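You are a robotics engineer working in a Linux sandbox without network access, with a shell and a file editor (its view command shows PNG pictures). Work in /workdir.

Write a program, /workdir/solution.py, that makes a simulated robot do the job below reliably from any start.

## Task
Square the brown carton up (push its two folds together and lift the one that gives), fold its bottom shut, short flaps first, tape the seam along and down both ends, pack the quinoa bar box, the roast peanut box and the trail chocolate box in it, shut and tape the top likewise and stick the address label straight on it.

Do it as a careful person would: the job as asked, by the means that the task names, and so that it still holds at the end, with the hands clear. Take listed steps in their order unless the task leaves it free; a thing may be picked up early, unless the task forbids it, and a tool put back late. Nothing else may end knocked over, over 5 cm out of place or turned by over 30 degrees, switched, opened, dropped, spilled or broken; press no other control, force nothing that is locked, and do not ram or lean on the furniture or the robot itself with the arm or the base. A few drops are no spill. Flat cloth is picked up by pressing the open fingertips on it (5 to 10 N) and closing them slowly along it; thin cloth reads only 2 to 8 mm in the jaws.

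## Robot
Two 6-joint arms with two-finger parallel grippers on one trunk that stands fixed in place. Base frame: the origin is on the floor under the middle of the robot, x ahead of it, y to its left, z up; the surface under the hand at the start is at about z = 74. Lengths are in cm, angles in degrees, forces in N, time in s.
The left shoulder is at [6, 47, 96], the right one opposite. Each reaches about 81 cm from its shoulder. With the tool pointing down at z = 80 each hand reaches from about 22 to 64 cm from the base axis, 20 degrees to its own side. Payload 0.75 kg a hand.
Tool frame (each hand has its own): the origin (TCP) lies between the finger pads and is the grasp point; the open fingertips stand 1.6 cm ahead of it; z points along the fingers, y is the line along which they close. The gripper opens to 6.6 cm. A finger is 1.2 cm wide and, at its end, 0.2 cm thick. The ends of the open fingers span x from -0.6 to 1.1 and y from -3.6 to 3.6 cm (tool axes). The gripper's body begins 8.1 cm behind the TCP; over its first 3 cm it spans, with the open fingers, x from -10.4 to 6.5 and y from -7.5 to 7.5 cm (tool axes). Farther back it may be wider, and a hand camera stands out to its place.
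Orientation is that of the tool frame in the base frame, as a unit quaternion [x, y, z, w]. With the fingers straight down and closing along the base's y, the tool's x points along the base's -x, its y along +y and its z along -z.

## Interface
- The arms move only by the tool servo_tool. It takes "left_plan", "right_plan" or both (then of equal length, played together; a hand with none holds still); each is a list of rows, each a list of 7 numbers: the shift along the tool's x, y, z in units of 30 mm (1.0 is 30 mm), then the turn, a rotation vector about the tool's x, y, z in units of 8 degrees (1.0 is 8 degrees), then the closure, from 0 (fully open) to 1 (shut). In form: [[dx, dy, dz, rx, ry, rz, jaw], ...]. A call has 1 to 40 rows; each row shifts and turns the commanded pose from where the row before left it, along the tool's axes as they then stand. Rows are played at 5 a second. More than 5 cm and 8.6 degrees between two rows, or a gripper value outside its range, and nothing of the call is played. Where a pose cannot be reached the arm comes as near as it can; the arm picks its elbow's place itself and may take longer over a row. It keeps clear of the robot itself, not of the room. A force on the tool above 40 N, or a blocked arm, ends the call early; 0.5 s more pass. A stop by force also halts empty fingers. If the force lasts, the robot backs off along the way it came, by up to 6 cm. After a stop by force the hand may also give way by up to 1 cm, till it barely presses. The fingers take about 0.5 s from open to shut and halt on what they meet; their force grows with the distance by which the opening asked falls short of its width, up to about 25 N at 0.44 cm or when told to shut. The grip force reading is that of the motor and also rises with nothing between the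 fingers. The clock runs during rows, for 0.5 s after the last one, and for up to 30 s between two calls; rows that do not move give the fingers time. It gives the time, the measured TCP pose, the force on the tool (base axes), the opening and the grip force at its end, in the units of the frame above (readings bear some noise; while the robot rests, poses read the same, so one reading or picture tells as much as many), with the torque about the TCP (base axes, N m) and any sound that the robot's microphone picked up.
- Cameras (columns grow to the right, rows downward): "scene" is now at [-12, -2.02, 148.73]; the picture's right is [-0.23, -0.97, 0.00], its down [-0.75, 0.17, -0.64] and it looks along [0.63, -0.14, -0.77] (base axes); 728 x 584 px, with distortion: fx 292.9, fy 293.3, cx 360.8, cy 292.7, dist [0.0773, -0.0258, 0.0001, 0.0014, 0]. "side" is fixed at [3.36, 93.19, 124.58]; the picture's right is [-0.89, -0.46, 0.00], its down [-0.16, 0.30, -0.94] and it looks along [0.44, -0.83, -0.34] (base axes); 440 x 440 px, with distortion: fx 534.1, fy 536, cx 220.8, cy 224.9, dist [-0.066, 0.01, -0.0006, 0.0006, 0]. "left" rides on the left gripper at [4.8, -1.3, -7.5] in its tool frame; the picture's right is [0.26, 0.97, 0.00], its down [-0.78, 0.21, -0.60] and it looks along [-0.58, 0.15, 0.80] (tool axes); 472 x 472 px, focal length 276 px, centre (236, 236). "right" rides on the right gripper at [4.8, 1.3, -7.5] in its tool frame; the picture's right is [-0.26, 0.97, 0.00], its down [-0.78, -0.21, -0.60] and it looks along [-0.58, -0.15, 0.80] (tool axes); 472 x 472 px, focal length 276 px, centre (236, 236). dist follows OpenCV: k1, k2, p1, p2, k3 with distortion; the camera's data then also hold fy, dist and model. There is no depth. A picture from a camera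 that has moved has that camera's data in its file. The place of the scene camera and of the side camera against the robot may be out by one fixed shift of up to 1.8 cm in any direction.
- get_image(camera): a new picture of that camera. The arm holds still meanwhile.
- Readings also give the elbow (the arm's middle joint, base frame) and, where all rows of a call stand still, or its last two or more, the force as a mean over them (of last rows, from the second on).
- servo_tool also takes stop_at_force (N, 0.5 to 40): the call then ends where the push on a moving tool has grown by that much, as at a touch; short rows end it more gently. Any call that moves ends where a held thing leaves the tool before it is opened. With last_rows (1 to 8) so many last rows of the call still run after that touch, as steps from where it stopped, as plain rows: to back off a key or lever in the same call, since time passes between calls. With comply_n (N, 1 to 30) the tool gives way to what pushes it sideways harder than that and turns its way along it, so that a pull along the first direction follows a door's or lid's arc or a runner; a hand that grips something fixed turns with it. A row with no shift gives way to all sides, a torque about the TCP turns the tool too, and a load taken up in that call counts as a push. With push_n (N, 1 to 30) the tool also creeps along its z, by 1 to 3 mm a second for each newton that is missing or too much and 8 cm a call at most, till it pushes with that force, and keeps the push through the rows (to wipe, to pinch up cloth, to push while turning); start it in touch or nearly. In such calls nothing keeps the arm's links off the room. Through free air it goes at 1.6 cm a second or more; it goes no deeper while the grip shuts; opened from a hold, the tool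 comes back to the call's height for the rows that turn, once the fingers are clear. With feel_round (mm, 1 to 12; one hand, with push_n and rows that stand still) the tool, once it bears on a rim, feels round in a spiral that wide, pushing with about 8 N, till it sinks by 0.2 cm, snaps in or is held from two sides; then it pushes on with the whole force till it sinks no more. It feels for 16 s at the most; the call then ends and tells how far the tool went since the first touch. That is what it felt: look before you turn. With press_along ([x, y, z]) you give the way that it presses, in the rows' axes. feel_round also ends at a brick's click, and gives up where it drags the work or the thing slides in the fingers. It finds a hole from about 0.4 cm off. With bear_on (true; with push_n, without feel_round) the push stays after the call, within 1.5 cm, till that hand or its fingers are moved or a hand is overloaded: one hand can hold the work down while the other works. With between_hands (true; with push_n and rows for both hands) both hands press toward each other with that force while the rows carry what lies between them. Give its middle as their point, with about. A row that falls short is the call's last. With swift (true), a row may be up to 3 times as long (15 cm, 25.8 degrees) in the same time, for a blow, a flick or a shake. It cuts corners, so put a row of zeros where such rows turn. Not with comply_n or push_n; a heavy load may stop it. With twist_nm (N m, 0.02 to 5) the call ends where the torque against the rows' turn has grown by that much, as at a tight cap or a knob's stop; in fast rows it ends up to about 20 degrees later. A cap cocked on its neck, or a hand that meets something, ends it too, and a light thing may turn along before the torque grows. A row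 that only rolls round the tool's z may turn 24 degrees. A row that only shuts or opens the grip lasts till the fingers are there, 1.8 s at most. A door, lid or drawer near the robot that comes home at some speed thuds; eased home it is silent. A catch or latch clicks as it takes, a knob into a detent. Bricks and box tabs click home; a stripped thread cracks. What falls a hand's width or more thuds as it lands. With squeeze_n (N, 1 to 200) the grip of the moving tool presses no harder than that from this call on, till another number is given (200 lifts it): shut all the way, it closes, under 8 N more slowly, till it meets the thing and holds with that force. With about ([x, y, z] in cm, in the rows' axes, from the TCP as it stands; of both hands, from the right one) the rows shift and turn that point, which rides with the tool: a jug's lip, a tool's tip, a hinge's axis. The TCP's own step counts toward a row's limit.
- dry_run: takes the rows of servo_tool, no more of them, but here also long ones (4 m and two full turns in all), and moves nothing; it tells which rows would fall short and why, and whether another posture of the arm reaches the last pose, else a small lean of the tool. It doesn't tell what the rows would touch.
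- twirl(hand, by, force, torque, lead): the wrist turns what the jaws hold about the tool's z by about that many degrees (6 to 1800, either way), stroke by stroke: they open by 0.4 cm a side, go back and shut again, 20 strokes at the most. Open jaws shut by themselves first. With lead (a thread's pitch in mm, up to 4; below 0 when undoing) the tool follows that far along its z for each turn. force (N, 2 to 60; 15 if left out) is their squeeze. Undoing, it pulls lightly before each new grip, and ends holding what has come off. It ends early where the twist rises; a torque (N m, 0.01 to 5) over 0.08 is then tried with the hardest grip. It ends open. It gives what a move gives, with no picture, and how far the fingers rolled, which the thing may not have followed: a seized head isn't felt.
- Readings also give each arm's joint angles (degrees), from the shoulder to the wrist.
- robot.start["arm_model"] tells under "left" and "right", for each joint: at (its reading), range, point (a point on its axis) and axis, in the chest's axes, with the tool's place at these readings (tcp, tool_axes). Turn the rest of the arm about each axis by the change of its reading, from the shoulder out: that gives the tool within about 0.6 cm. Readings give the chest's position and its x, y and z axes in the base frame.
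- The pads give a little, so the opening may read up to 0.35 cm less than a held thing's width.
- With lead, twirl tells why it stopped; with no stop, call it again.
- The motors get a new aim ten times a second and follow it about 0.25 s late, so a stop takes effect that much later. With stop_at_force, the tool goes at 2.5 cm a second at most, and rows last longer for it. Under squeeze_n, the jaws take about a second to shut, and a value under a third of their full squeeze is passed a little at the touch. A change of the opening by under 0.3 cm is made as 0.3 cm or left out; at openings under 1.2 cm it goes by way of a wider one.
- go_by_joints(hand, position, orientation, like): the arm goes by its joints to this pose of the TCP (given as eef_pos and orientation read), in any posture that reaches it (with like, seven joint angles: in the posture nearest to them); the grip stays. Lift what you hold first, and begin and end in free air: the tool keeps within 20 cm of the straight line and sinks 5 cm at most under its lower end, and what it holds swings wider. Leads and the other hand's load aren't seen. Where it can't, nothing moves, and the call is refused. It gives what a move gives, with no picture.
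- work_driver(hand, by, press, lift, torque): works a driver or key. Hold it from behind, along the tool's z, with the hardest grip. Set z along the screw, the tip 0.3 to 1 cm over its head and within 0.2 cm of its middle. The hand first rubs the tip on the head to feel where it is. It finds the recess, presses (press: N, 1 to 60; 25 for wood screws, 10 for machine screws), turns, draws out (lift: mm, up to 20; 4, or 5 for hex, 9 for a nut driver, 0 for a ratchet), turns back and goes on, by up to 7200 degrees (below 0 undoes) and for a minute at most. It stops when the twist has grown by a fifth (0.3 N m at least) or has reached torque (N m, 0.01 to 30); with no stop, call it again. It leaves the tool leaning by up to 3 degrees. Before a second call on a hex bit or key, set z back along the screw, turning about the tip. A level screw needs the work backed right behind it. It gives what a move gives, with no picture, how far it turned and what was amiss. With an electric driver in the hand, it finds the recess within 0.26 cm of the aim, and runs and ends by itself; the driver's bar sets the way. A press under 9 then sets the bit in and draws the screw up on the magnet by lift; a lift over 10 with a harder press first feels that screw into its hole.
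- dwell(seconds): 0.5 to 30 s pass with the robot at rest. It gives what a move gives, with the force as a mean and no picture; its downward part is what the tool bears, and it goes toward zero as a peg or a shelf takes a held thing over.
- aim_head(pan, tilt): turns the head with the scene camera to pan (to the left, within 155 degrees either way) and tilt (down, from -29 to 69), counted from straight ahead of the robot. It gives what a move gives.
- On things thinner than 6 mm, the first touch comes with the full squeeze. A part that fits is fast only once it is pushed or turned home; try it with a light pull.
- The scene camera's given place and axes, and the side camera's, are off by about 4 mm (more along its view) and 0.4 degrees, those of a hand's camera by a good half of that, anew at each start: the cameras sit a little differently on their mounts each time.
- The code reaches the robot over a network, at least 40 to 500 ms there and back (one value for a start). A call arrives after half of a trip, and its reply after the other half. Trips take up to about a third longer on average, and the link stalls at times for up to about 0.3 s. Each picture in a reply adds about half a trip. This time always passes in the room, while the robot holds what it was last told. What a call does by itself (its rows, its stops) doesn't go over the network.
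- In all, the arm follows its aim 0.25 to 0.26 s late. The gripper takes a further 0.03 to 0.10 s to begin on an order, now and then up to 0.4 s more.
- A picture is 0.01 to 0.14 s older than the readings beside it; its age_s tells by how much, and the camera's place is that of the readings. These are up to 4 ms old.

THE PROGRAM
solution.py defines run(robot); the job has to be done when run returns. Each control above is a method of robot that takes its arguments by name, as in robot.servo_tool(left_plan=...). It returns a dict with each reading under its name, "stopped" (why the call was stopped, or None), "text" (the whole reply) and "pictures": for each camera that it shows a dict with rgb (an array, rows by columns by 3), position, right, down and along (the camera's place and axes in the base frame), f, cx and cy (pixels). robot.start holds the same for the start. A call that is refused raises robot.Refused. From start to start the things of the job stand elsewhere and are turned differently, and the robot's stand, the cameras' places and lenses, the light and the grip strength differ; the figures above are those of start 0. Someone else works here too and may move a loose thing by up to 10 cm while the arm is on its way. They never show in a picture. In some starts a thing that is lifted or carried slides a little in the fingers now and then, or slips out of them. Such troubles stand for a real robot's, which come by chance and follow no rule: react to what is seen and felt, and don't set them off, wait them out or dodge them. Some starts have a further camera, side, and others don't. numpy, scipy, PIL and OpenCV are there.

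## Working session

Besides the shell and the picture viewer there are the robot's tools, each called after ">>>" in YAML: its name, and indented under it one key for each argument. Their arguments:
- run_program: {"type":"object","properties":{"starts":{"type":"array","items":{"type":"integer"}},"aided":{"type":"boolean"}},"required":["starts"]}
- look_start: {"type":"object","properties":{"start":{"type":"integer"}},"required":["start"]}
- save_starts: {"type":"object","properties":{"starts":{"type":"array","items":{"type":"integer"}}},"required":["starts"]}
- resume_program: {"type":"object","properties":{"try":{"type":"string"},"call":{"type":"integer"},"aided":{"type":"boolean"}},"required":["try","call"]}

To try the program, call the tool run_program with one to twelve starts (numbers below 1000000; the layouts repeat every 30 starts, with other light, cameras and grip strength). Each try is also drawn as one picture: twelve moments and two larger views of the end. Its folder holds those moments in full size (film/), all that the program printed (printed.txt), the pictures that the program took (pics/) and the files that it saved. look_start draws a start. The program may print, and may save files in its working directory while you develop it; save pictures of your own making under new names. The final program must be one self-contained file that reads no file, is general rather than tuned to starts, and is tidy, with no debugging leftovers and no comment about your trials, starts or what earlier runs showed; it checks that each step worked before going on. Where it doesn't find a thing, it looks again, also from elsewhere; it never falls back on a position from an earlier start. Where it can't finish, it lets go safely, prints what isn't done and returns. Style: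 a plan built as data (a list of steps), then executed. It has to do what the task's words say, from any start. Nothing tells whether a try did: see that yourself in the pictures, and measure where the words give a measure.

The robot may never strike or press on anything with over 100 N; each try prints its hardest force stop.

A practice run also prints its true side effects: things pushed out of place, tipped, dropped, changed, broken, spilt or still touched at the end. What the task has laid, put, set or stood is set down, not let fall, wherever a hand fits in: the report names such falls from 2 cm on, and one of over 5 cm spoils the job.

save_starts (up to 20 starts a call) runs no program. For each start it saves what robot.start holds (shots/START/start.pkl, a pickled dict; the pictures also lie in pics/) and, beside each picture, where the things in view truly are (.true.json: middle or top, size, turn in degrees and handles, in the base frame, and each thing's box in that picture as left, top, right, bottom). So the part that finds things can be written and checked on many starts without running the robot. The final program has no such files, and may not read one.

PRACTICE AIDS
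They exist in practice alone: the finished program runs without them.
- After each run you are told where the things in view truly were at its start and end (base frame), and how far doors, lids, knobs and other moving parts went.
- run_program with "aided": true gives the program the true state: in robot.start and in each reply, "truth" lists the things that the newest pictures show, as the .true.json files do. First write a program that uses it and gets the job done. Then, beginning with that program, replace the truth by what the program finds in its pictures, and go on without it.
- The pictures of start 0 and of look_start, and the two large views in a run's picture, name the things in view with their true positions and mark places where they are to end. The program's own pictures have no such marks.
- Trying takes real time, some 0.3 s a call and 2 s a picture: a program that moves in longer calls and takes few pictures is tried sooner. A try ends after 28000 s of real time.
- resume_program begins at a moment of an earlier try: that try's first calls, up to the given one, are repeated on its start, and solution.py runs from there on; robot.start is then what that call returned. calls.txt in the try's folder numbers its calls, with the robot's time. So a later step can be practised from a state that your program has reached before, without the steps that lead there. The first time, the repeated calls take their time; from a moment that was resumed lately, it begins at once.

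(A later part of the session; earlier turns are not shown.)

View /workdir/tmp/a.png

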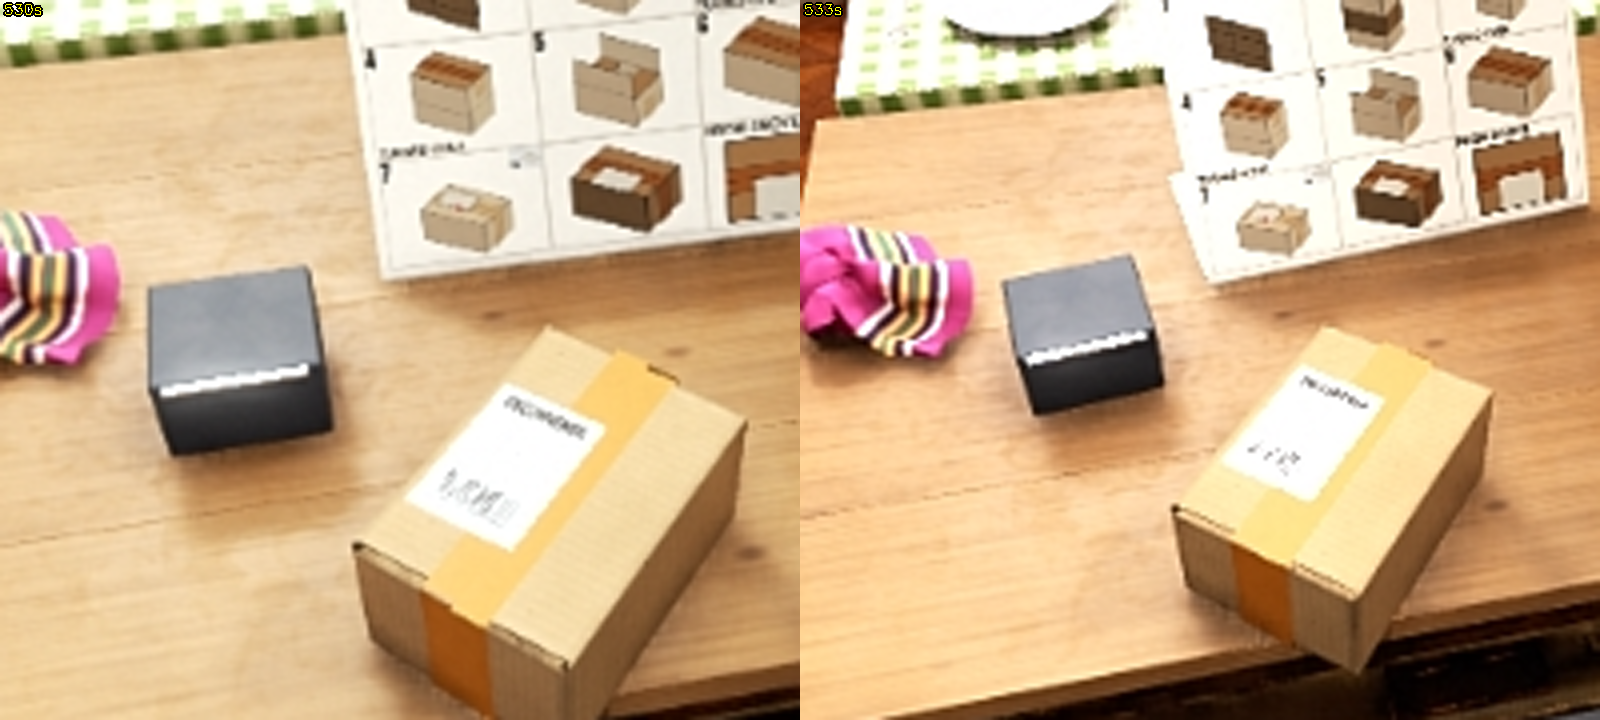

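```bash
cd /workdir && ls && wc -l src/*.py && grep -n "label" src/*.py | head -120
```

```text
exp
pics
runs
shots
solution.py
src
src_058
src_067
src_068
src_069
src_073
src_078
src_082
src_083
start0
tmp
   132 src/10_geo.py
   160 src/20_arm.py
   100 src/30_cal.py
   133 src/35_room.py
    59 src/37_poses.py
   262 src/40_see.py
   809 src/50_job.py
   124 src/60_tape.py
    65 src/80_plan.py
    70 src/dev_post.py
    21 src/dev_pre.py
  1935 total
src/10_geo.py:1:"""Make up, pack, tape and label a carton with two arms.
src/35_room.py:75:def feeder_of(label):
src/35_room.py:76:    return Block(label.middle + label.axes @ vec(2.8, 0, -FEEDER[2] / 2), label.yaw, FEEDER)
src/37_poses.py:56:def label_grip(label, skew, up=0.0, gap=0.0):
src/37_poses.py:57:    """The left hand pinching a label's near edge, lifted along the arc of peeling."""
src/37_poses.py:58:    tip = label.middle + label.axes @ vec(1.2 - LABEL[0] / 2 + min(up, 6.5) ** 2 / 21, 1.5 * sin(skew), 0.3 + up)
src/37_poses.py:59:    return tip_pose(tip, label.axes @ turn(Y, 17 + min(up, 4) * 2.5) @ frame(heading(-skew), y=-Z), gap)
src/40_see.py:192:def fit_label(view, region):
src/40_see.py:193:    """The white label on its dark feeder, or None."""
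src/40_see.py:201:    def score(label):
src/40_see.py:202:        corners = label.corners()
src/40_see.py:203:        border = cover(view, darks, feeder_of(label).corners()) - cover(view, darks, corners)
src/40_see.py:206:    best, label = best_fit(score, [Block(spot - back * heading(yaw), yaw, LABEL) for spot, back, yaw in product(spots, (0, 2), range(-60, 61, 10))])
src/40_see.py:207:    return label if best > 42 else None
src/50_job.py:77:    def label_in(self, view):
src/50_job.py:78:        return fit_label(view, within(view, Block(self.corner + vec(26, -30, FEEDER[2]), 0, vec(30, 36, 0))))
src/50_job.py:80:    def find_label(self):
src/50_job.py:81:        label = self.seek("address label", self.label_in)
src/50_job.py:82:        self.things["label"], self.things["feeder"] = label, feeder_of(label)
src/50_job.py:83:        return label
src/50_job.py:127:        self.find_label()
src/50_job.py:771:    # ------------------------------------------------------------ the label
src/50_job.py:773:    def stick_label(self):
src/50_job.py:774:        """Peel the label off its feeder and lay it along the seam; the right hand holds it while the left lets go, then smooths it."""
src/50_job.py:776:        (rim, seam), label = self.find_seam(), self.find_label()
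src/50_job.py:780:            grips = [label_grip(where, skew, up, 3.0) for where in (label, patch) for up in (0, 4, 11)]
src/50_job.py:782:            return min(reach("left", poses) / 3, clearance(poses[:3] + poses[6:7], self.others("label", "feeder")), 1.8) - abs(skew) / 100
src/50_job.py:791:        body.go(left, *self.route(left, backed(label_grip(label, skew, 0, 3.0), 4)))
src/50_job.py:792:        body.go(left, label_grip(label, skew, 0, 3.0), step=0.8)
src/50_job.py:794:        body.go(left, *[label_grip(label, skew, up) for up in (1, 2, 3, 4, 5, 6.5, 11)], step=0.6, swing=3, free=False)
src/50_job.py:795:        body.go(left, *left.leg(left.pose, label_grip(patch, skew, 10)), step=2)
src/50_job.py:796:        if self.label_in(self.look()):
src/50_job.py:797:            raise Trouble("the label has stayed on its feeder")
src/50_job.py:798:        body.go(left, *[label_grip(patch, skew, up) for up in (6.5, 5, 4)], step=0.6, swing=3)
src/50_job.py:799:        body.go(left, *[label_grip(patch, skew, up) for up in (3, 2, 1, 0.2)], step=0.4, swing=3, free=False)
src/50_job.py:802:        loose, out = label_grip(patch, skew, 0.5, 1.2), 3 * heading(seam)
src/50_job.py:809:            raise Trouble("the label is not on the carton")
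src/80_plan.py:37:        ("stick the address label on", [(Job.stick_label,)]),
src/80_plan.py:65:    print("The carton is packed, taped and labelled.")
```

```bash
cd /workdir && cat src/10_geo.py src/20_arm.py src/30_cal.py
```

```text
"""Make up, pack, tape and label a carton with two arms.

Lengths are in cm and angles in degrees, in the base frame.  The job is the list of steps in plan().
"""
import re
from collections import namedtuple
from contextlib import suppress
from functools import partial
from itertools import product

import cv2
import numpy as np
from scipy.optimize import least_squares, minimize
from scipy.spatial.transform import Rotation

X, Y, Z = np.eye(3)
TABLE = 74.0


class Trouble(Exception):
    """A step did not work."""


# ---------------------------------------------------------------- geometry

def vec(*values):
    return np.array(values, float)


def unit(v):
    return v / np.linalg.norm(v, axis=-1, keepdims=True)


def sin(angle):
    return np.sin(np.radians(angle))


def cos(angle):
    return np.cos(np.radians(angle))


def wrap(angle, period=360):
    return (angle + period / 2) % period - period / 2


def turn(axis, angle=1.0):
    """Rotation about a unit axis by an angle, or by a rotation vector."""
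    return cv2.Rodrigues(np.radians(np.asarray(axis, float) * angle))[0]


def turn_of(matrix):
    return np.degrees(Rotation.from_matrix(matrix).as_rotvec())


def heading(yaw, down=0.0):
    return vec(cos(yaw) * cos(down), sin(yaw) * cos(down), -sin(down))


def yaw_of(v):
    return float(np.degrees(np.arctan2(v[1], v[0])))


def frame(z, x=None, y=None):
    """Tool axes from the direction of the fingers and a hint for one other axis."""
    z = unit(z)
    y = unit(np.cross(z, x) if y is None else y - z * (y @ z))
    return np.column_stack([np.cross(y, z), y, z])


def at_height(p, z):
    return vec(p[0], p[1], z)


# ---------------------------------------------------------------- arm model

SHOULDER = vec(6, -47, 96)
UPPER, UPPER_BEND, FORE, HAND = np.hypot(5.955, 30), np.degrees(np.arctan2(5.955, 30)), 30.0, 19.97
LOWEST, HIGHEST = vec(-170, -100, 24, -165, 8, -168), vec(170, 67, 172, 165, 121, 168)
FLANGE = np.array([[0, 0, 1.0], [0, 1, 0], [-1, 0, 0]])
MIRROR = {"left": np.diag([1.0, -1, 1]), "right": np.eye(3)}
FRICTION = vec(0.09, 0.73, 0.49, 0.22, 0.23, 0.2)      # degrees by which each joint trails its aim
SAG = vec(0, 0.023, 0.0143, 0.059, 0.03, 0)            # degrees per cm of the hand's lever
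GIVE = vec(7.2, 2.2, 2.6, 5, 2, 30) / 1000             # degrees per N cm
STRAIN = vec(3, 1.5, 1.5, 0, 0, 0)                     # most degrees of wind-up against a lag
STRAIGHT = 48                                          # elbow angle below which friction reads as a large force
OPEN = 6.6
TIP = 1.6                                              # fingertips ahead of the tool centre


def linkage(q):
    """Tool pose, joint axes and joint places of the right arm."""
    waist = turn(Z, q[0])
    elbow = SHOULDER + waist @ turn(Y, q[1] + UPPER_BEND) @ Z * UPPER
    fore = waist @ turn(Y, q[1] + q[2] - 90)
    wrist = elbow + fore @ X * FORE
    rolled = fore @ turn(X, q[3])
    bent = rolled @ turn(Y, q[4])
    axes = bent @ turn(X, q[5]) @ FLANGE
    return (wrist + axes[:, 2] * HAND, axes, np.array([Z, waist @ Y, waist @ Y, fore @ X, rolled @ Y, bent @ X]),
            np.array([SHOULDER, SHOULDER, elbow, wrist, wrist, wrist]))


def forward(side, q):
    p, axes = linkage(q)[:2]
    return MIRROR[side] @ p, MIRROR[side] @ axes @ MIRROR[side]


def inverse(side, p, axes):
    """Joint angles for a tool pose, with the elbow up and the wrist bent down."""
    p, axes = MIRROR[side] @ p, MIRROR[side] @ axes @ MIRROR[side]
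    wrist = p - axes[:, 2] * HAND - SHOULDER
    span = min(np.linalg.norm(wrist), UPPER + FORE - 1e-6)
    lean = np.arctan2(np.hypot(wrist[0], wrist[1]), wrist[2])
    lean -= np.arccos((UPPER ** 2 + span ** 2 - FORE ** 2) / (2 * UPPER * span))
    bend = np.pi - np.arccos((UPPER ** 2 + FORE ** 2 - span ** 2) / (2 * UPPER * FORE))
    q = vec(yaw_of(wrist), np.degrees(lean) - UPPER_BEND, np.degrees(bend) + UPPER_BEND)
    w = (turn(Z, q[0]) @ turn(Y, q[1] + q[2] - 90)).T @ axes @ FLANGE.T
    return np.r_[q, np.degrees([np.arctan2(w[1, 0], -w[2, 0]), np.arccos(np.clip(w[0, 0], -1, 1)),
                                np.arctan2(w[0, 1], w[0, 2])])]


def margin(side, p, axes):
    """Degrees left to the nearest joint limit; negative where the pose is out of reach."""
    q = inverse(side, p, axes)
    return float(min((q - LOWEST).min(), (HIGHEST - q).min()))


def sag(q):
    """How far the joints yield to the weight of the hand."""
    p, axes, spindles, places = linkage(q)
    return SAG * (np.cross(p - 12 * axes[:, 2] - places, -Z) * spindles).sum(1)


# A waypoint: tool centre, tool axes, opening (None keeps each as it is) and the force to bear with.
Pose = namedtuple("Pose", "p axes gap push", defaults=(None, None, None, np.zeros(3)))


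def tip_pose(tip, axes, gap=None, push=np.zeros(3)):
    return Pose(tip - axes[:, 2] * TIP, axes, gap, push)


class Arm:
    """One arm in true coordinates; zero errors, friction and sag are allowed for in what it is told."""

    def __init__(self, side, reading):
        self.side = side
        self.zero = np.zeros(6)         # true minus read joint angles
        self.mount = np.zeros(6)        # shift and turn of the hand camera on its mount
        self.drift = np.zeros(6)        # direction in which each joint last moved
        self.lever = Z * TIP            # where a push acts, in the tool's axes
        self.read(reading)
        self.gap = OPEN if self.opening > OPEN - 0.4 else 0.0
        self.settle()

    def read(self, reading):
        self.q = np.delete(reading[self.side + "_joint angles"], 2)
        self.opening = reading[self.side + "_opening"]
        self.force = np.array(reading[self.side + "_force"])

    @property
    def pose(self):
        return Pose(*forward(self.side, self.q + self.zero), self.gap)

    @property
    def tip(self):
        return self.pose.p + self.pose.axes[:, 2] * TIP

    @property
    def lag(self):
        """How far the point where the tool bears is held back from its goal."""
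        return self.goal.p - self.pose.p + (self.goal.axes - self.pose.axes) @ self.lever

    def aim_for(self, q):
        return forward(self.side, q + FRICTION * self.drift - sag(q))

    def settle(self):
        """Take the present pose as the goal; true while nothing but a carried load acts on the tool."""
        self.goal, self.aim, self.strain = self.pose, self.aim_for(self.q), np.zeros(6)

    def joints_for(self, pose):
        """Joint angles of a pose, wound up so far that the soft joints bear its push."""
        q = inverse(self.side, pose.p, pose.axes)
        spindles, places = linkage(q)[2:]
        point, push = MIRROR[self.side] @ (pose.p + pose.axes @ self.lever), MIRROR[self.side] @ pose.push
        return q + self.strain + GIVE * (np.cross(point - places, push) * spindles).sum(1)

    def stiffen(self, normal=None):
        """Wind the joints up by what they lag, against a force that was not foreseen; not along a given normal."""
        q = inverse(self.side, *self.goal[:2])
        if normal is None:
            self.strain = np.clip(self.strain + 0.8 * (q - self.q - self.zero) * (STRAIN > 0), -STRAIN, STRAIN)
        else:
            short = inverse(self.side, self.goal.p + self.lag - normal * (self.lag @ normal), self.goal.axes) - q
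            self.strain = np.clip(self.strain + 0.7 * short, -STRAIN[0], STRAIN[0])

    def row(self, pose):
        q = self.joints_for(pose)
        self.drift = np.clip(self.drift + (q - self.joints_for(self.goal)) / 0.15, -1, 1)
        (p0, axes0), (p1, axes1) = self.aim, self.aim_for(q - self.zero)
        self.goal, self.aim, self.gap = pose, (p1, axes1), pose.gap
        return [*map(float, axes0.T @ (p1 - p0) / 3), *map(float, turn_of(axes0.T @ axes1) / 8), 1 - pose.gap / OPEN]

    def through(self, *stops):
        """Waypoints that take the joints evenly from one set of angles to the next."""
        stops = [inverse(self.side, *self.pose[:2]), *stops]
        return [Pose(*forward(self.side, q)) for a, b in zip(stops, stops[1:])
                for q in np.linspace(a, b, int(abs(b - a).max() / 6) + 2)[1:]]

    def leg(self, start, end):
        """Waypoints between two poses: on a straight line if the joints can follow it, else joint by joint."""
        q0, q1 = inverse(self.side, *start[:2]), inverse(self.side, *end[:2])
        count = int(max(abs(q1 - q0).max() / 12, np.linalg.norm(end.p - start.p) / 6)) + 2
        shares, spin = np.linspace(0, 1, count + 1), turn_of(start.axes.T @ end.axes)
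        curved = [Pose(*forward(self.side, q0 + (q1 - q0) * t), end.gap) for t in shares]
        straight = [Pose(start.p + (end.p - start.p) * t, start.axes @ turn(spin, t) if np.linalg.norm(spin) < 20 else pose.axes, end.gap)
                    for t, pose in zip(shares, curved)]
        joints = np.array([inverse(self.side, *pose[:2]) for pose in straight])
        fits = reach(self.side, straight) > min(reach(self.side, [start, end]) - 1, 0) and abs(np.diff(joints, axis=0)).max() < 30
        return (straight if fits else curved)[1:-1] + [end]


class Body:
    """Moves one or both arms through waypoints."""

    def __init__(self, robot):
        self.robot, self.sounds, self.stirred = robot, "", True
        self.left, self.right = self.arms = Arm("left", robot.start), Arm("right", robot.start)

    def move(self, paths, step=3.0, swing=6.0, free=True, alarms=2, **options):
        """Play {arm: waypoints} in step with each other.  Give free=False for a move that begins in contact.

        The move goes on after so many false alarms of force from a nearly straight arm.
        """
        for arm in paths:
            if free:
                arm.settle()
        tracks = {arm: [arm.goal] for arm in paths}
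        for k in range(max(map(len, paths.values()))):
            legs = {}
            for arm, path in paths.items():
                a, b = tracks[arm][-1], path[min(k, len(path) - 1)]
                b = Pose(*(old if new is None else new for old, new in zip(a, b)))
                legs[arm] = a, b, turn_of(a.axes.T @ b.axes)
            count = int(max(max(np.linalg.norm(b.p - a.p) / step, np.linalg.norm(w) / swing,
                                np.linalg.norm(b.push - a.push) / 3) for a, b, w in legs.values()) + 0.95) or 1
            for arm, (a, b, w) in legs.items():
                tracks[arm] += [Pose(a.p + (b.p - a.p) * t, a.axes @ turn(w, t), b.gap, a.push + (b.push - a.push) * t)
                                for t in np.arange(1, count + 1) / count]
        for arm, track in tracks.items():
            if reach(arm.side, track) < min(reach(arm.side, [arm.pose, arm.goal]) - 1, -2.5):
                raise Trouble(f"the {arm.side} arm cannot reach that far")
        for k in range(1, len(next(iter(tracks.values()))), 40):
            plans = {arm.side + "_plan": [arm.row(pose) for pose in track[k:k + 40]] for arm, track in tracks.items()}
            elbows = {arm: arm.q[2] for arm in paths}
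            stopped = self.note(self.robot.servo_tool(**plans, **options))["stopped"]
            if stopped:
                rest = {arm: [arm.goal] for arm in self.arms}
                for arm in self.arms:
                    arm.settle()
                alarm = re.search(r"row (\d+) \((\w+) hand\): the force", stopped)
                if not (alarm and alarms and any(arm.side == alarm[2] and min(elbows[arm], arm.q[2]) < STRAIGHT for arm in paths)):
                    raise Trouble("the move was stopped: " + stopped)
                rest.update({arm: track[k + int(alarm[1]) - 1:] or track[-1:] for arm, track in tracks.items()})
                return self.move(rest, min(step, 1.0), swing, alarms=alarms - 1, **options)

    def insist(self, paths, normal=None, **options):
        """Play waypoints one by one, each time making up for the lag so far."""
        for stage in zip(*paths.values()):
            self.move({arm: [pose] for arm, pose in zip(paths, stage)}, free=False, **options)
            for arm in paths:
                arm.stiffen(normal)

    def relax(self):
        for arm in self.arms:
            arm.strain = np.zeros(6)

    def go(self, arm, *path, **options):
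        self.move({arm: path}, **options)

    def fly(self, goals):
        """Take {arm: pose} through free air."""
        self.move({arm: arm.leg(arm.pose, pose) for arm, pose in goals.items()})

    def wait(self, seconds):
        self.note(self.robot.dwell(seconds=seconds))

    def note(self, reply):
        for arm in self.arms:
            arm.read(reply)
        self.sounds, self.stirred = self.sounds + str(reply.get("heard") or ""), True
        return reply


# ---------------------------------------------------------------- cameras

class View:
    """A picture with its camera's pose."""

    def __init__(self, picture, arm=None):
        self.rgb, self.arm, self.q = picture["rgb"], arm, None if arm is None else arm.q
        self.matrix = np.array([[picture["f"], 0, picture["cx"] - 0.5],
                                [0, picture.get("fy", picture["f"]), picture["cy"] - 0.5], [0, 0, 1]])
        self.dist = np.array(picture.get("dist", [0] * 5), float)
        axes = np.column_stack([picture[k] for k in ("right", "down", "along")])
        self.given = np.array(picture["position"], float), Rotation.from_matrix(axes).as_matrix()
        self.origin, self.axes = self.given

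    def correct(self, mount, zero=None):
        """Set the true pose from the errors of the camera's mount and of the joints that carry it."""
        origin, axes = self.given
        origin, axes = origin + axes @ mount[:3], axes @ turn(mount[3:])
        if self.arm is not None:
            (p0, axes0), (p1, axes1) = forward(self.arm.side, self.q), forward(self.arm.side, self.q + zero)
            origin, axes = p1 + axes1 @ axes0.T @ (origin - p0), axes1 @ axes0.T @ axes
        self.origin, self.axes = origin, axes
        return self

    def project(self, points):
        local = (np.asarray(points, float) - self.origin) @ self.axes
        x, y = np.moveaxis(local[..., :2] / np.maximum(local[..., 2:], 0.3), -1, 0).clip(-2.0, 2.0)
        k1, k2, p1, p2, _ = self.dist
        r = np.minimum(x * x + y * y, 2.6)
        gain = 1 + k1 * r + k2 * r * r
        bent = np.stack([x * gain + 2 * p1 * x * y + p2 * (r + 2 * x * x),
                         y * gain + 2 * p2 * x * y + p1 * (r + 2 * y * y)], -1)
        return bent * np.diag(self.matrix)[:2] + self.matrix[:2, 2]

    def holds(self, points):
        pixels = self.project(points)
        return (pixels > 2).all(-1) & (pixels < np.subtract(self.rgb.shape[1::-1], 3)).all(-1)

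    def sights(self, pixels):
        """Unit rays through pixels, in the camera's axes."""
        flat = cv2.undistortPoints(np.asarray(pixels, float).reshape(-1, 1, 2), self.matrix, self.dist)[:, 0]
        return unit(np.c_[flat, np.ones(len(flat))])

    def on_plane(self, pixels, z):
        rays = self.sights(pixels) @ self.axes.T
        return self.origin + rays * (z - self.origin[2]) / rays[:, 2:]


def match_views(views):
    """Pairs of rays from two views that see the same spot: view numbers and rays in camera axes."""
    sift, matcher, found, pairs = cv2.SIFT_create(2000, contrastThreshold=0.015), cv2.BFMatcher(), [], []
    for view in views:
        spots, looks = sift.detectAndCompute(cv2.cvtColor(view.rgb, cv2.COLOR_RGB2GRAY), None)
        found.append((view.sights([np.subtract(spot.pt, 0.25) for spot in spots]), looks))
    for i, j in zip(*np.triu_indices(len(views), 1)):
        best = matcher.knnMatch(found[i][1], found[j][1], k=2)
        good = np.array([(m.queryIdx, m.trainIdx) for m, n in best if m.distance < 0.75 * n.distance], int)
        if len(good) < 12:
            continue
        a, b = found[i][0][good[:, 0]], found[j][0][good[:, 1]]
        plane = unit(np.cross(views[j].origin - views[i].origin, a @ views[i].axes.T))
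        keep = (abs((plane * (b @ views[j].axes.T)).sum(1)) < 0.16) & (np.linalg.norm(a - b, axis=1) > 0.02)
        a, b = a[keep], b[keep]
        if len(a) < 12:
            continue
        keep = cv2.findEssentialMat(a[:, :2] / a[:, 2:], b[:, :2] / b[:, 2:], np.eye(3), cv2.RANSAC, 0.999, 0.004)[1]
        if keep is not None and keep.sum() >= 10:
            keep = np.flatnonzero(keep)
            keep = keep[::len(keep) // 100 + 1]
            pairs.append(np.c_[np.tile([i, j], (len(keep), 1)), a[keep], b[keep]])
    if not pairs:
        raise Trouble("the cameras see nothing in common")
    pairs = np.vstack(pairs)
    return pairs[:, 0].astype(int), pairs[:, 1].astype(int), pairs[:, 2:5], pairs[:, 5:]


def solve_errors(views):
    """Joint zeros and camera mounts that make all views agree: rows for left, right and the scene camera."""
    first, second, a, b = match_views(views)
    joints, mount = [0.6, 0.6, 0.6, 2.0, 2.0, 2.0], [0.2, 0.2, 0.35, 0.2, 0.2, 0.2]
    spread = np.array([mount + joints, mount + joints, [1.2, 1.2, 1.2, 0.4, 0.4, 0.4] + [1e-6] * 6])

    def misses(x):
        errors = x.reshape(3, 12) * spread
        for view in views:
            row = errors[2 if view.arm is None else int(view.arm.side == "right")]
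            view.correct(row[:6], row[6:])
        origins, axes = np.array([v.origin for v in views]), np.array([v.axes for v in views])
        base = unit(origins[second] - origins[first])
        u, v = np.einsum("kij,kj->ki", axes[first], a), np.einsum("kij,kj->ki", axes[second], b)
        nu, nv = np.cross(base, u), np.cross(base, v)
        return 280 * (nu * v).sum(1) / np.sqrt((nu * nu).sum(1) + (nv * nv).sum(1) + 1e-4)

    x = np.zeros(36)
    for scale in (20, 6, 2, 0.8, 0.5):
        weight = 0.6 / (1 + (misses(x) / scale) ** 2)
        x = least_squares(lambda y: np.r_[misses(y) * weight, y], x, max_nfev=4).x
    return x.reshape(3, 12) * spread, int((abs(misses(x)) < 0.7).sum()), len(a)
```

```bash
cd /workdir && cat src/35_room.py src/37_poses.py src/40_see.py
```

```text
# ---------------------------------------------------------------- things and clearance

SQUARE = np.array([[-1, -1], [1, -1], [1, 1], [-1, 1]])


class Block(namedtuple("Block", "middle yaw size")):
    """An upright cuboid."""

    @property
    def axes(self):
        return turn(Z, self.yaw)

    def corners(self):
        signs = np.array([[x, y, z] for z in (-1, 1) for x, y in SQUARE])
        return self.middle + signs * self.size / 2 @ self.axes.T

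    def panels(self):
        return self.corners()[[[4, 5, 6, 7], [0, 1, 5, 4], [1, 2, 6, 5], [2, 3, 7, 6], [3, 0, 4, 7]], :]

    def distance(self, points):
        out = abs((points - self.middle) @ self.axes) - self.size / 2
        return np.linalg.norm(out.clip(0), axis=-1) + out.max(-1).clip(None, 0)


TABLETOP = Block(vec(60, 0, TABLE - 5), 0, vec(200, 300, 10))
TRUNK = Block(vec(8.3, 0, 78.5), 0, vec(20, 120, 10))


def hand_points(pose):
    """Points on the skin of a hand: fingers, rail, both cameras and the wrist."""
    points = [(0.2 + x * (0.6 + 0.2 * d), y * (pose.gap / 2 + 0.3 + 0.2 * d), TIP - d)
              for d in np.arange(0, 9.8, 0.8) for x in (-1, 0, 1) for y in (-1, 1)]
    for xs, ys, zs in (((-2, 2), np.linspace(-7.5, 7.5, 9), (-8.1, -11.1)), ((3.5, 6.5), (-3, 0, 3), (-7.2, -10)),
                       ((-6.5, -8.5, -10.4), (-2.2, 0, 2.2), (-8.1, -13)), ((-3, 3), (-3, 3), (-14, -17, -20, -23))):
        points += [(x, y, z) for x in xs for y in ys for z in zs]
    return pose.p + np.array(points) @ pose.axes.T


def clearance(poses, blocks):
    points = np.vstack([hand_points(pose) for pose in poses])
    return min(block.distance(points).min() for block in blocks)


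def reach(side, poses):
    return min(margin(side, *pose[:2]) for pose in poses)


def shifted(pose, by, gap=None):
    return Pose(pose.p + by, pose.axes, pose.gap if gap is None else gap)


def backed(pose, by, gap=None):
    return shifted(pose, -by * pose.axes[:, 2], gap)


def disc(centre, radius):
    return np.array([centre + radius * heading(angle) for angle in range(0, 360, 15)])


RED, GREEN, BLUE = (358, 17, 0.22), (105, 42, 0.15), (218, 22, 0.35)
BOXES = {"roast peanut box": (vec(7.5, 5.2, 4.0), RED), "quinoa bar box": (vec(9.0, 4.8, 3.8), GREEN),
         "trail chocolate box": (vec(10.0, 4.5, 3.0), BLUE)}
LABEL, FEEDER = vec(11.4, 7.6, 0), vec(11.8, 12, 7.5)

# The tape gun in its own axes: from the handle toward the roller, across, and along the roller.
GUN, GUN_GRIP, ROLLER, ROLLER_RADIUS = vec(30.7, 12.5, 5.8), vec(-4.3, -1.8, -1), vec(14.15, -5.05, 0), 1.2
HANDLE = Block(vec(-8.9, -1.75, 0), 0, vec(12.9, 2.2, 3)).corners()
HUB = disc(vec(3.45, 0.87, 2.5), 3.6)
ROLL = np.r_[disc(vec(3.45, 0.87, 2.4), 5.5), disc(vec(3.45, 0.87, -2.4), 5.5)]
PLATE = np.array([(u, v, -2.8) for u, v in ((-3.2, 1.2), (6.5, 1.2), (14.3, -5.2), (14.3, -6.3), (-3.2, -3.9))])
BAND = np.array([(u, v, w) for u, v in ((10.3, -0.6), (13.2, -6), (14.2, -6.3), (15.3, -5.3)) for w in (-2.4, 2.4)])


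def feeder_of(label):
    return Block(label.middle + label.axes @ vec(2.8, 0, -FEEDER[2] / 2), label.yaw, FEEDER)


LONG, WIDE, DEEP, FLAP, CARD = 22.0, 15.0, 10.0, 7.5, 0.35


class Carton(namedtuple("Carton", "middle axes wall flaps", defaults=(90, np.zeros(8)))):
    """The carton: its axes run along the seam, across the seam and toward the bottom.

    wall is the angle between its walls, 90 when square.  flaps are the angles by which the flaps are folded in:
    two long and two short ones at the bottom, then the same at the top.
    """

    @property
    def lying(self):
        return abs(self.axes[2, 1]) > 0.7

    @property
    def upper(self):
        """Which of the flaps are uppermost."""
        return np.repeat([self.axes[2, 2] > 0.7, self.axes[2, 2] < -0.7], 4)

    @property
    def seam(self):
        """The middle of the upper rim and the direction of the seam."""
        return self.middle + Z * DEEP / 2, wrap(yaw_of(self.axes[:, 0]) - 130, 180) + 130

    def block(self):
        yaw = yaw_of(self.axes[:, int(abs(self.axes[2, 0]) > 0.7)])
        corners = self.panels().reshape(-1, 3) @ turn(Z, yaw)
        return Block(turn(Z, yaw) @ (corners.min(0) + corners.max(0)) / 2, yaw, np.ptp(corners, axis=0))

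    def holds(self, pose):
        return Pose(self.middle + self.axes @ pose.p, self.axes @ pose.axes, pose.gap, self.axes @ pose.push)

    def panels(self):
        """The corners of the outer faces of its walls and flaps."""
        long, short = X * LONG / 2, heading(self.wall) * WIDE / 2
        halves, middles = np.array([long, -long, short, -short] * 2), np.array([-short, short, long, -long] * 2)
        out, up = unit(np.cross(halves, Z)), np.repeat([Z, -Z], 4, 0)
        angles = np.reshape(self.flaps, (8, 1))
        along, normals = up * cos(angles) - out * sin(angles), out * cos(angles) + up * sin(angles)
        centres = np.r_[middles[:4] + out[:4] * CARD, middles + up * DEEP / 2 + along * FLAP / 2 + normals * CARD]
        spans = np.stack([np.r_[halves[:4] + 0.2 * unit(halves[:4]), halves - 0.1 * unit(halves)],
                          np.r_[up[:4] * DEEP / 2, along * FLAP / 2]], 1)
        return self.middle + (centres[:, None] + SQUARE @ spans) @ self.axes.T

    def resting(self, place, lift=0.0):
        """The carton moved onto the table at a place."""
        lowest = self._replace(middle=np.zeros(3)).panels()[..., 2].min()
        return self._replace(middle=at_height(place, TABLE + lift - lowest))

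    def way_to(self, place, axes):
        """Stations from here to another place and turn, clear of the table."""
        spin = turn_of(axes @ self.axes.T)
        way = [self._replace(axes=turn(spin, t) @ self.axes).resting(self.middle + (place - self.middle) * t, 1.5)
               for t in np.linspace(0, 1, 9)]
        return [self, *way, way[-1].resting(place)]


# ---------------------------------------------------------------- hand poses

def flap_press(side, rim, yaw, short, astride=False):
    """How a hand folds the flap on its side: gives its pose as a function of the flap's angle.

    Astride, the upper fingertip folds, and the lower one ends on the wall, where it can brace the carton.
    """
    out = heading(yaw if short else yaw - 90) * (1 if side == "left" else -1)
    half, moment, levers = (LONG / 2, 22, [6, 4.2, 3.6]) if short else (WIDE / 2, 30, [6, 4.6, 4.6])
    pitches = [15, 32, 45, 68] if short else [22, 53, 51, 51] if astride else [22, 31, 38, 38]

    def press(skew, flip, angle, share=1.0, off=0.0, radius=None, brace=0.0):
        up, normal = Z * cos(angle) - out * sin(angle), out * cos(angle) + Z * sin(angle)
        pitch, lever = np.interp(angle, [0, 50, 90, 145], pitches), np.interp(angle, [30, 100, 135], levers)
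        axes, lower = frame(heading(yaw_of(-out) + skew, pitch), x=-Z), heading(yaw_of(-out), pitch + 90)
        if astride:
            axes = turn(lower, -skew) @ frame(heading(yaw_of(-out), pitch), y=flip * lower)
        tip = rim + out * half + up * (radius or lever) + normal * (CARD + off + 0.6 * abs(axes[:, 0] @ normal))
        push = (normal + Z * (0 if radius else 0.3 * max(cos(angle), 0))) * share * moment / lever + out * brace * moment / levers[0]
        return tip_pose(tip + astride * lower * OPEN / 2, axes, OPEN if short or astride else 0.0, -push)

    def room(style):
        stages = [(0, 0, 3), (0, 0, 0, 3), (25,), (50, 0, 2.5), (50,), (90,)] + [(145,)] * short
        return min(reach(side, [press(*style, *stage) for stage in stages]), 7) - abs(style[0]) / 15

    return partial(press, *max(product((0,) if short else range(0, 50, 5), (1, -1)), key=room))


def flap_pinch(side, rim, yaw, angle, flip, along=0.0, skew=0.0):
    """A hand pinching the edge of the long flap on one side."""
    out = heading(yaw - 90 if side == "left" else yaw + 90)
    up = Z * cos(angle) - out * sin(angle)
    return Pose(rim + out * (WIDE + CARD) / 2 + heading(yaw) * along + up * (FLAP - 2.2),
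                frame(-up, x=flip * heading(yaw)) @ turn(Y, skew), 0.0)


def straddle(rim, yaw, up=0.0, force=0.0):
    """The left hand with a fingertip on each long flap."""
    return tip_pose(rim + heading(yaw) * 4 + Z * (0.75 + up), frame(heading(yaw + 180, 55), x=-Z), OPEN, -Z * force)


def steady(rim, yaw, up=0.0, force=0.0):
    """The left hand on the left flap, out of the tape gun's way."""
    poses = [tip_pose(rim + heading(yaw - 90) * 5.8 + heading(yaw) + Z * (0.8 + up), frame(heading(yaw + 90 + skew, 45), x=-Z), 0.0, -Z * force)
             for skew in (45, 35, 25, 15, 0)]
    return poses[max([0] + [k for k, pose in enumerate(poses) if reach("left", [shifted(pose, Z * (4 - up))]) > 6])]


def handle_grip(spot, yaw, pitch, flip=1):
    """A hand that holds the tape gun's handle from above."""
    return Pose(spot, frame(heading(yaw, pitch), y=flip * heading(yaw + 90)), 0.0)


def label_grip(label, skew, up=0.0, gap=0.0):
    """The left hand pinching a label's near edge, lifted along the arc of peeling."""
    tip = label.middle + label.axes @ vec(1.2 - LABEL[0] / 2 + min(up, 6.5) ** 2 / 21, 1.5 * sin(skew), 0.3 + up)
    return tip_pose(tip, label.axes @ turn(Y, 17 + min(up, 4) * 2.5) @ frame(heading(-skew), y=-Z), gap)


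# ---------------------------------------------------------------- fitting models to pictures

def sample(image, pixels):
    if not pixels.size:
        return np.zeros(pixels.shape[:-1] + image.shape[2:])
    flat = pixels.reshape(-1, pixels.shape[-2], 2).astype(np.float32)
    return cv2.remap(image, flat, None, cv2.INTER_LINEAR).reshape(pixels.shape[:-1] + image.shape[2:])


def blur(image, sigma):
    return cv2.GaussianBlur(image.astype(np.float32), (0, 0), sigma)


def ramp(value, width):
    return np.clip(value / width + 0.5, 0, 1)


def climb(score, x, steps, halvings=3):
    """The nearest summit of a score, sought one coordinate at a time."""
    best = score(x)
    for scale in 0.5 ** np.arange(halvings + 1):
        for _ in range(8):
            before = best
            for step in np.diag(steps)[np.flatnonzero(steps)] * scale:
                for trial in (x + step, x - step):
                    if (value := score(trial)) > best:
                        best, x = value, trial
                        break
            if best == before:
                break
    return best, x


def edge_field(rgb):
    """Each pixel's edge, as two harmonics of its direction; dense texture counts for little."""
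    light = np.log(blur(rgb, 0.6) + 12)
    light = np.dstack([light.mean(2), 2 * (light[..., 0] - light[..., 1]), light[..., 1] - light[..., 2]])
    slope = cv2.Scharr(light, -1, 1, 0) + 1j * cv2.Scharr(light, -1, 0, 1)
    tensor = ((slope / 32) ** 2).sum(2) + 1e-12
    strength, direction = np.sqrt(abs(tensor)), tensor / abs(tensor)
    strength = strength / (blur(strength, 1.5) + 0.02)
    return np.dstack([part(strength * direction ** k) for k in (1, 2) for part in (np.real, np.imag)])


def visible_edges(view, panels):
    """Points on the edges of parallelograms that the view can see, and the harmonics of each point's edge.

    A panel that is seen edge-on counts for less, since its edges fall together.
    """
    sides = np.roll(panels, -1, 1) - panels
    shares = (np.arange(8) + 0.5)[:, None] / 8
    points = (panels[:, :, None] + sides[:, :, None] * shares).reshape(-1, 3)
    steps = np.repeat(sides.reshape(-1, 3), len(shares), 0) / len(shares)
    to_local = np.linalg.inv(np.stack([sides[:, 0], sides[:, 1], unit(np.cross(sides[:, 0], sides[:, 1]))], 1))
    ends, eye = (points - panels[:, :1]) @ to_local, (view.origin - panels[:, :1]) @ to_local
    hits = ends + (eye - ends) * (ends[..., 2:] / (ends[..., 2:] - eye[..., 2:]))
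    hidden = ((ends[..., 2] * np.sign(eye[..., 2]) < -0.45) & (abs(hits[..., :2] - 0.5) < 0.5).all(2)).any(0)
    seen = ~hidden & view.holds(points)
    facing = abs(eye[:, 0, 2]) / np.linalg.norm(view.origin - panels[:, 0], axis=1)
    points, steps = points[seen], (steps * np.repeat(np.interp(facing, [0, 0.2], [0.3, 1]), 4 * len(shares))[:, None])[seen]
    across = (view.project(points + steps / 2) - view.project(points - steps / 2)) @ [1j, -1]
    direction = (across / abs(across)) ** 2
    return points, np.stack([part(abs(across) * direction ** k) / 2 for k in (1, 2) for part in (np.real, np.imag)], 1)


def edge_score(view, field, panels, doubt):
    points, harmonics = visible_edges(view, panels)
    return (sample(field, view.project(points)) * harmonics).sum() - doubt * 2 * np.hypot(*harmonics.T[:2]).sum()


def fit_carton(view, guesses, radius, turns, front):
    """The carton that best explains the view's edges, and the share of its edges seen.

    It is sought round some guesses, on a table whose front edge is given.
    """
    field = edge_field(view.rgb)
    coarse, fine = 2.5 * (blur(field, 2) - blur(field, 7)), 1.4 * (blur(field, 0.8) - blur(field, 5))
    shifts = np.array([(x, y, 0) for x, y in product(np.arange(-radius, radius + 1), repeat=2) if np.hypot(x, y) <= radius])
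    leads = []
    for guess, angle in product(guesses, turns):
        guess = guess._replace(axes=turn(Z, angle) @ guess.axes).resting(guess.middle)
        points, harmonics = visible_edges(view, guess.panels())
        scores = (sample(coarse, view.project(points + shifts[:, None])) * harmonics).sum((1, 2))
        scores[abs(guess.middle[0] + shifts[:, 0] - front - 15) > 15] = 0
        leads.append((scores.max() - 0.3 * np.hypot(*harmonics.T[:2]).sum(), guess.resting(guess.middle + shifts[scores.argmax()])))

    def refine(lead):
        def carton(x):
            return Carton(None, turn(Z, x[2]) @ lead.axes, x[3], x[4:]).resting(x)

        def score(x, scale=fine):
            surprise = abs(x[3] - lead.wall) * (not lead.lying) + np.minimum(abs(x[4:] - lead.flaps), 60).sum() / 8
            return edge_score(view, scale, carton(x).panels(), 0.2) - surprise - 1e3 * (x[3] < 1)

        loose = lead.upper & (lead.flaps < 90)
        steps = np.r_[0.4, 0.4, 2, 2, 0 * loose]
        x = climb(partial(score, scale=coarse), np.r_[lead.middle[:2], 0, lead.wall, lead.flaps], steps, 0)[1]
        for _ in range(2):
            x = climb(score, x, steps / 2, 1)[1]
            x = max((x + angle * np.r_[lead.axes[:2, 0] * pivot * sin(1), 0, 1, np.zeros(8)]
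                     for pivot in (-WIDE / 2, WIDE / 2) for angle in range(-14, 15)), key=score)
            for k in 4 + np.flatnonzero(loose):
                x = max((np.r_[x[:k], angle, x[k + 1:]] for angle in (x[k], *range(-72, 91, 3))), key=score)
        best, x = climb(score, x, np.r_[steps[:4] / 2, 2 * loose], 2)
        return best, carton(x)

    best, found = max((refine(lead) for _, lead in sorted(leads, key=lambda lead: -lead[0])[:max(3, radius // 4)]), key=lambda fit: fit[0])
    return found, 0.2 / (1 - best / edge_score(view, fine, found.panels(), 0))


def colours(rgb):
    """Hue, saturation and brightness."""
    return cv2.split(cv2.cvtColor(blur(rgb, 0.5) / 255, cv2.COLOR_RGB2HSV))


def tinted(rgb, tint):
    """How surely each pixel has a tint, given as hue, spread of the hue and least saturation."""
    hue, saturation, brightness = colours(rgb)
    return ramp(tint[1] - abs(wrap(hue - tint[0])), 5) * ramp(saturation - tint[2], 0.1) * ramp(saturation * brightness - 0.11, 0.04)


def patches(view, mask, height, count=4):
    """Where the largest patches of a mask lie, if they are at a given height."""
    _, _, stats, centres = cv2.connectedComponentsWithStats(mask.astype(np.uint8))
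    largest = [k for k in 1 + np.argsort(-stats[1:, 4])[:count] if stats[k, 4] > 25]
    return [view.on_plane(centres[k], height)[0] for k in largest]


def within(view, block):
    """Mask of the pixels that look into a block."""
    mask = np.zeros(view.rgb.shape[:2], np.uint8)
    return cv2.fillConvexPoly(mask, cv2.convexHull(view.project(block.corners()).astype(np.int32)), 1) > 0


def cover(view, sums, points):
    """The integral of an image over the outline of a convex body, in square cm; sums is the image summed along its rows."""
    a = cv2.convexHull(view.project(points).astype(np.float32))[:, 0]
    b, top, height = np.roll(a, -1, 0), a[:, 1].min(), np.ptp(a[:, 1])
    rows = top + height * (np.arange(40) + 0.5) / 40
    shares = (rows[:, None] - a[:, 1]) / (b[:, 1] - a[:, 1] + 1e-9)
    columns, crossed = (a[:, 0] + shares * (b - a)[:, 0] - 0.5).clip(0, sums.shape[1] - 1), abs(shares - 0.5) <= 0.5
    left, right = np.where(crossed, columns, np.inf).min(1), np.where(crossed, columns, 0).max(1)
    pixel = (points.mean(0) - view.origin) @ view.axes[:, 2] / view.matrix[0, 0]
    return (sample(sums, np.c_[right, rows]) - sample(sums, np.c_[left, rows])).mean() * height * pixel ** 2


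def best_fit(score, guesses, step=0.8):
    """The best block that can be had by sliding and turning one of the guesses, with its score."""
    def refine(guess):
        def moved(x):
            return guess._replace(middle=guess.middle + guess.axes @ at_height(x, 0), yaw=guess.yaw + x[2])

        best, x = climb(lambda x: score(moved(x)), np.zeros(3), step * vec(1, 1, 8), 4)
        return best, moved(x)

    return max(map(refine, sorted(guesses, key=score)[-8:]), key=lambda fit: fit[0], default=(0.0, None))


def find_corner(view):
    """The table's near left corner, where its pale top ends."""
    xs, ys = np.arange(20, 62, 0.25), np.arange(-10, 50, 0.25)
    pale = sample(blur(view.rgb[..., 2], 0.8), view.project(np.stack(np.meshgrid(xs, ys, TABLE, indexing="ij"), -1)[:, :, 0]))
    front = np.median(np.gradient(pale, axis=0)[:90, :110], 1).argmax()
    return vec(xs[front], ys[100 + np.median(np.gradient(pale, axis=1)[front + 4:, 100:], 0).argmin()], TABLE)


def edge_length(view, spot):
    """Gives a function that tells how many cm of some panels' edges are seen, for things about as far away as a spot."""
    pixel, field = np.linalg.norm(spot - view.origin) / view.matrix[0, 0], edge_field(view.rgb)
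    sigma = max(0.2 / pixel, 1)
    field = blur(field, sigma) - blur(field, 6 * sigma)
    return lambda panels: pixel * edge_score(view, field, panels, 0.1 / sigma)


def fit_box(view, name, region):
    """A small box, found by its colour within a region of the picture; None if it is not there."""
    size, tint = BOXES[name]
    colour, (_, saturation, brightness) = tinted(view.rgb, tint) * region, colours(view.rgb)
    glare = ramp(0.2 - saturation, 0.08) * ramp(brightness - 0.6, 0.1) * region
    spots = patches(view, colour > 0.5, TABLE + 2)
    if not spots:
        return None
    sums, edges = np.cumsum(np.maximum(2 * colour, 1.3 * glare) - 1, 1), edge_length(view, spots[0])
    guesses = [Block(at_height(spot + ahead * unit(spot - view.origin), TABLE + size[way][2] / 2), yaw, size[way])
               for spot, ahead, way, yaw in product(spots, (0, 3), ([0, 1, 2], [0, 2, 1], [1, 2, 0]), range(0, 180, 20))]
    best, box = best_fit(lambda box: cover(view, sums, box.corners()) + 2 * edges(box.panels()) - 5 * (box.size[2] > size[2]), guesses)
    return box if best > 25 and cover(view, np.cumsum(colour, 1), box.corners()) > 4 else None


def fit_label(view, region):
    """The white label on its dark feeder, or None."""
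    _, saturation, brightness = colours(view.rgb)
    white, dark = ramp(0.2 - saturation, 0.06) * ramp(brightness - 0.65, 0.1), ramp(0.55 - brightness, 0.1)
    spots = patches(view, (blur(white, 2) > 0.5) & region, TABLE + FEEDER[2], 6)
    if not spots:
        return None
    whites, darks, edges = np.cumsum(white - 0.5, 1), np.cumsum(dark, 1), edge_length(view, spots[0])

    def score(label):
        corners = label.corners()
        border = cover(view, darks, feeder_of(label).corners()) - cover(view, darks, corners)
        return cover(view, whites, corners) + border / 8 + 2 * edges(corners[None, 4:])

    best, label = best_fit(score, [Block(spot - back * heading(yaw), yaw, LABEL) for spot, back, yaw in product(spots, (0, 2), range(-60, 61, 10))])
    return label if best > 42 else None


def fit_gun(view, region, side=1):
    """The tape gun lying on the table with its red hub up (side 1) or with its dark plate up (side -1), or None."""
    red, (_, saturation, brightness) = tinted(view.rgb, RED) * region, colours(view.rgb)
    reds, darks = np.cumsum([red - 0.5, ramp(0.42 - saturation, 0.1) * ramp(0.2 - abs(brightness - 0.35), 0.06) * region - 0.5], 2)
    parts = ((HANDLE, reds), (HUB, reds) if side > 0 else (PLATE, darks))
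    guesses = [Block(at_height(spot - turn(Z, yaw) @ (part.mean(0) * vec(1, side, 0)), TABLE + GUN[2] / 2), yaw, GUN)
               for spot, part, yaw in product(patches(view, red > 0.5, TABLE + GUN[2]), (HUB, HANDLE), range(-180, 180, 8))]

    def scores(gun):
        return [cover(view, sums, gun.middle + part * vec(1, side, side) @ gun.axes.T) for part, sums in parts]

    best, gun = best_fit(lambda gun: sum(scores(gun)), guesses, 0.4)
    return gun if best > (24 if side > 0 else 15) and min(scores(gun)) > 0 else None


def fit_held_gun(view, middle, axes):
    """Where the gun truly is in the hand, near where it is thought to be: its middle, its axes and how well it was seen."""
    _, saturation, brightness = colours(view.rgb)
    known = np.maximum(ramp(brightness - 0.55, 0.1), ramp(saturation - 0.4, 0.1) * ramp(brightness - 0.15, 0.05)).astype(np.float32)
    red = tinted(view.rgb, RED)

    def contrast(image, sigma):
        return np.cumsum(known * (image - blur(image * known, sigma) / (blur(known, sigma) + 1e-3)), 1)

    def placed(x):
        turned = axes @ turn(np.r_[0, x[3:]])
        return middle + axes @ (GUN_GRIP + x[:3]) - turned @ GUN_GRIP, turned

    def score(x):
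        place, turned = placed(x)
        return sum(cover(view, sums, place + part @ turned.T) for part, sums in parts) - ((x / vec(1.5, 0.6, 0.6, 12, 4)) ** 2).sum()

    x = np.zeros(5)
    for sigma, step in ((9, 1.0), (3, 0.25)):
        vivid, reds = contrast(2 * saturation.clip(0.3), sigma), contrast(red, sigma)
        parts = (ROLL, vivid), (BAND, 2 * vivid), (HUB, reds)
        x = max((x + vec(0, 0, 0, pivot * step, 0) for pivot in range(-9, 19, 3)), key=score)
        best, x = climb(score, x, step * vec(0.6, 0.6, 0.6, 2, 2), 3)
    return *placed(x), best


def taped(view, spots, across):
    """Whether tape lies at each of some spots on the seam's line: it differs in colour from the card on both sides."""
    saturation = colours(view.rgb)[1]
    card_left, left, right, card_right = sample(saturation, view.project(spots + vec(-4, -1.3, 1.3, 4)[:, None, None] * across))
    return (abs(left + right - card_left - card_right) > 0.15) & view.holds(spots)


def printed_on(view, patch):
    """Whether a flat patch shows black print."""
    grid = np.array([(x, y, 0) for x, y in product(np.linspace(-0.35, 0.35, 24), repeat=2)])
    red = sample(blur(view.rgb[..., 0], 0.5), view.project(patch.middle + grid * patch.size @ patch.axes.T))
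    return np.percentile(red, 8) < 0.87 * np.percentile(red, 85)
```

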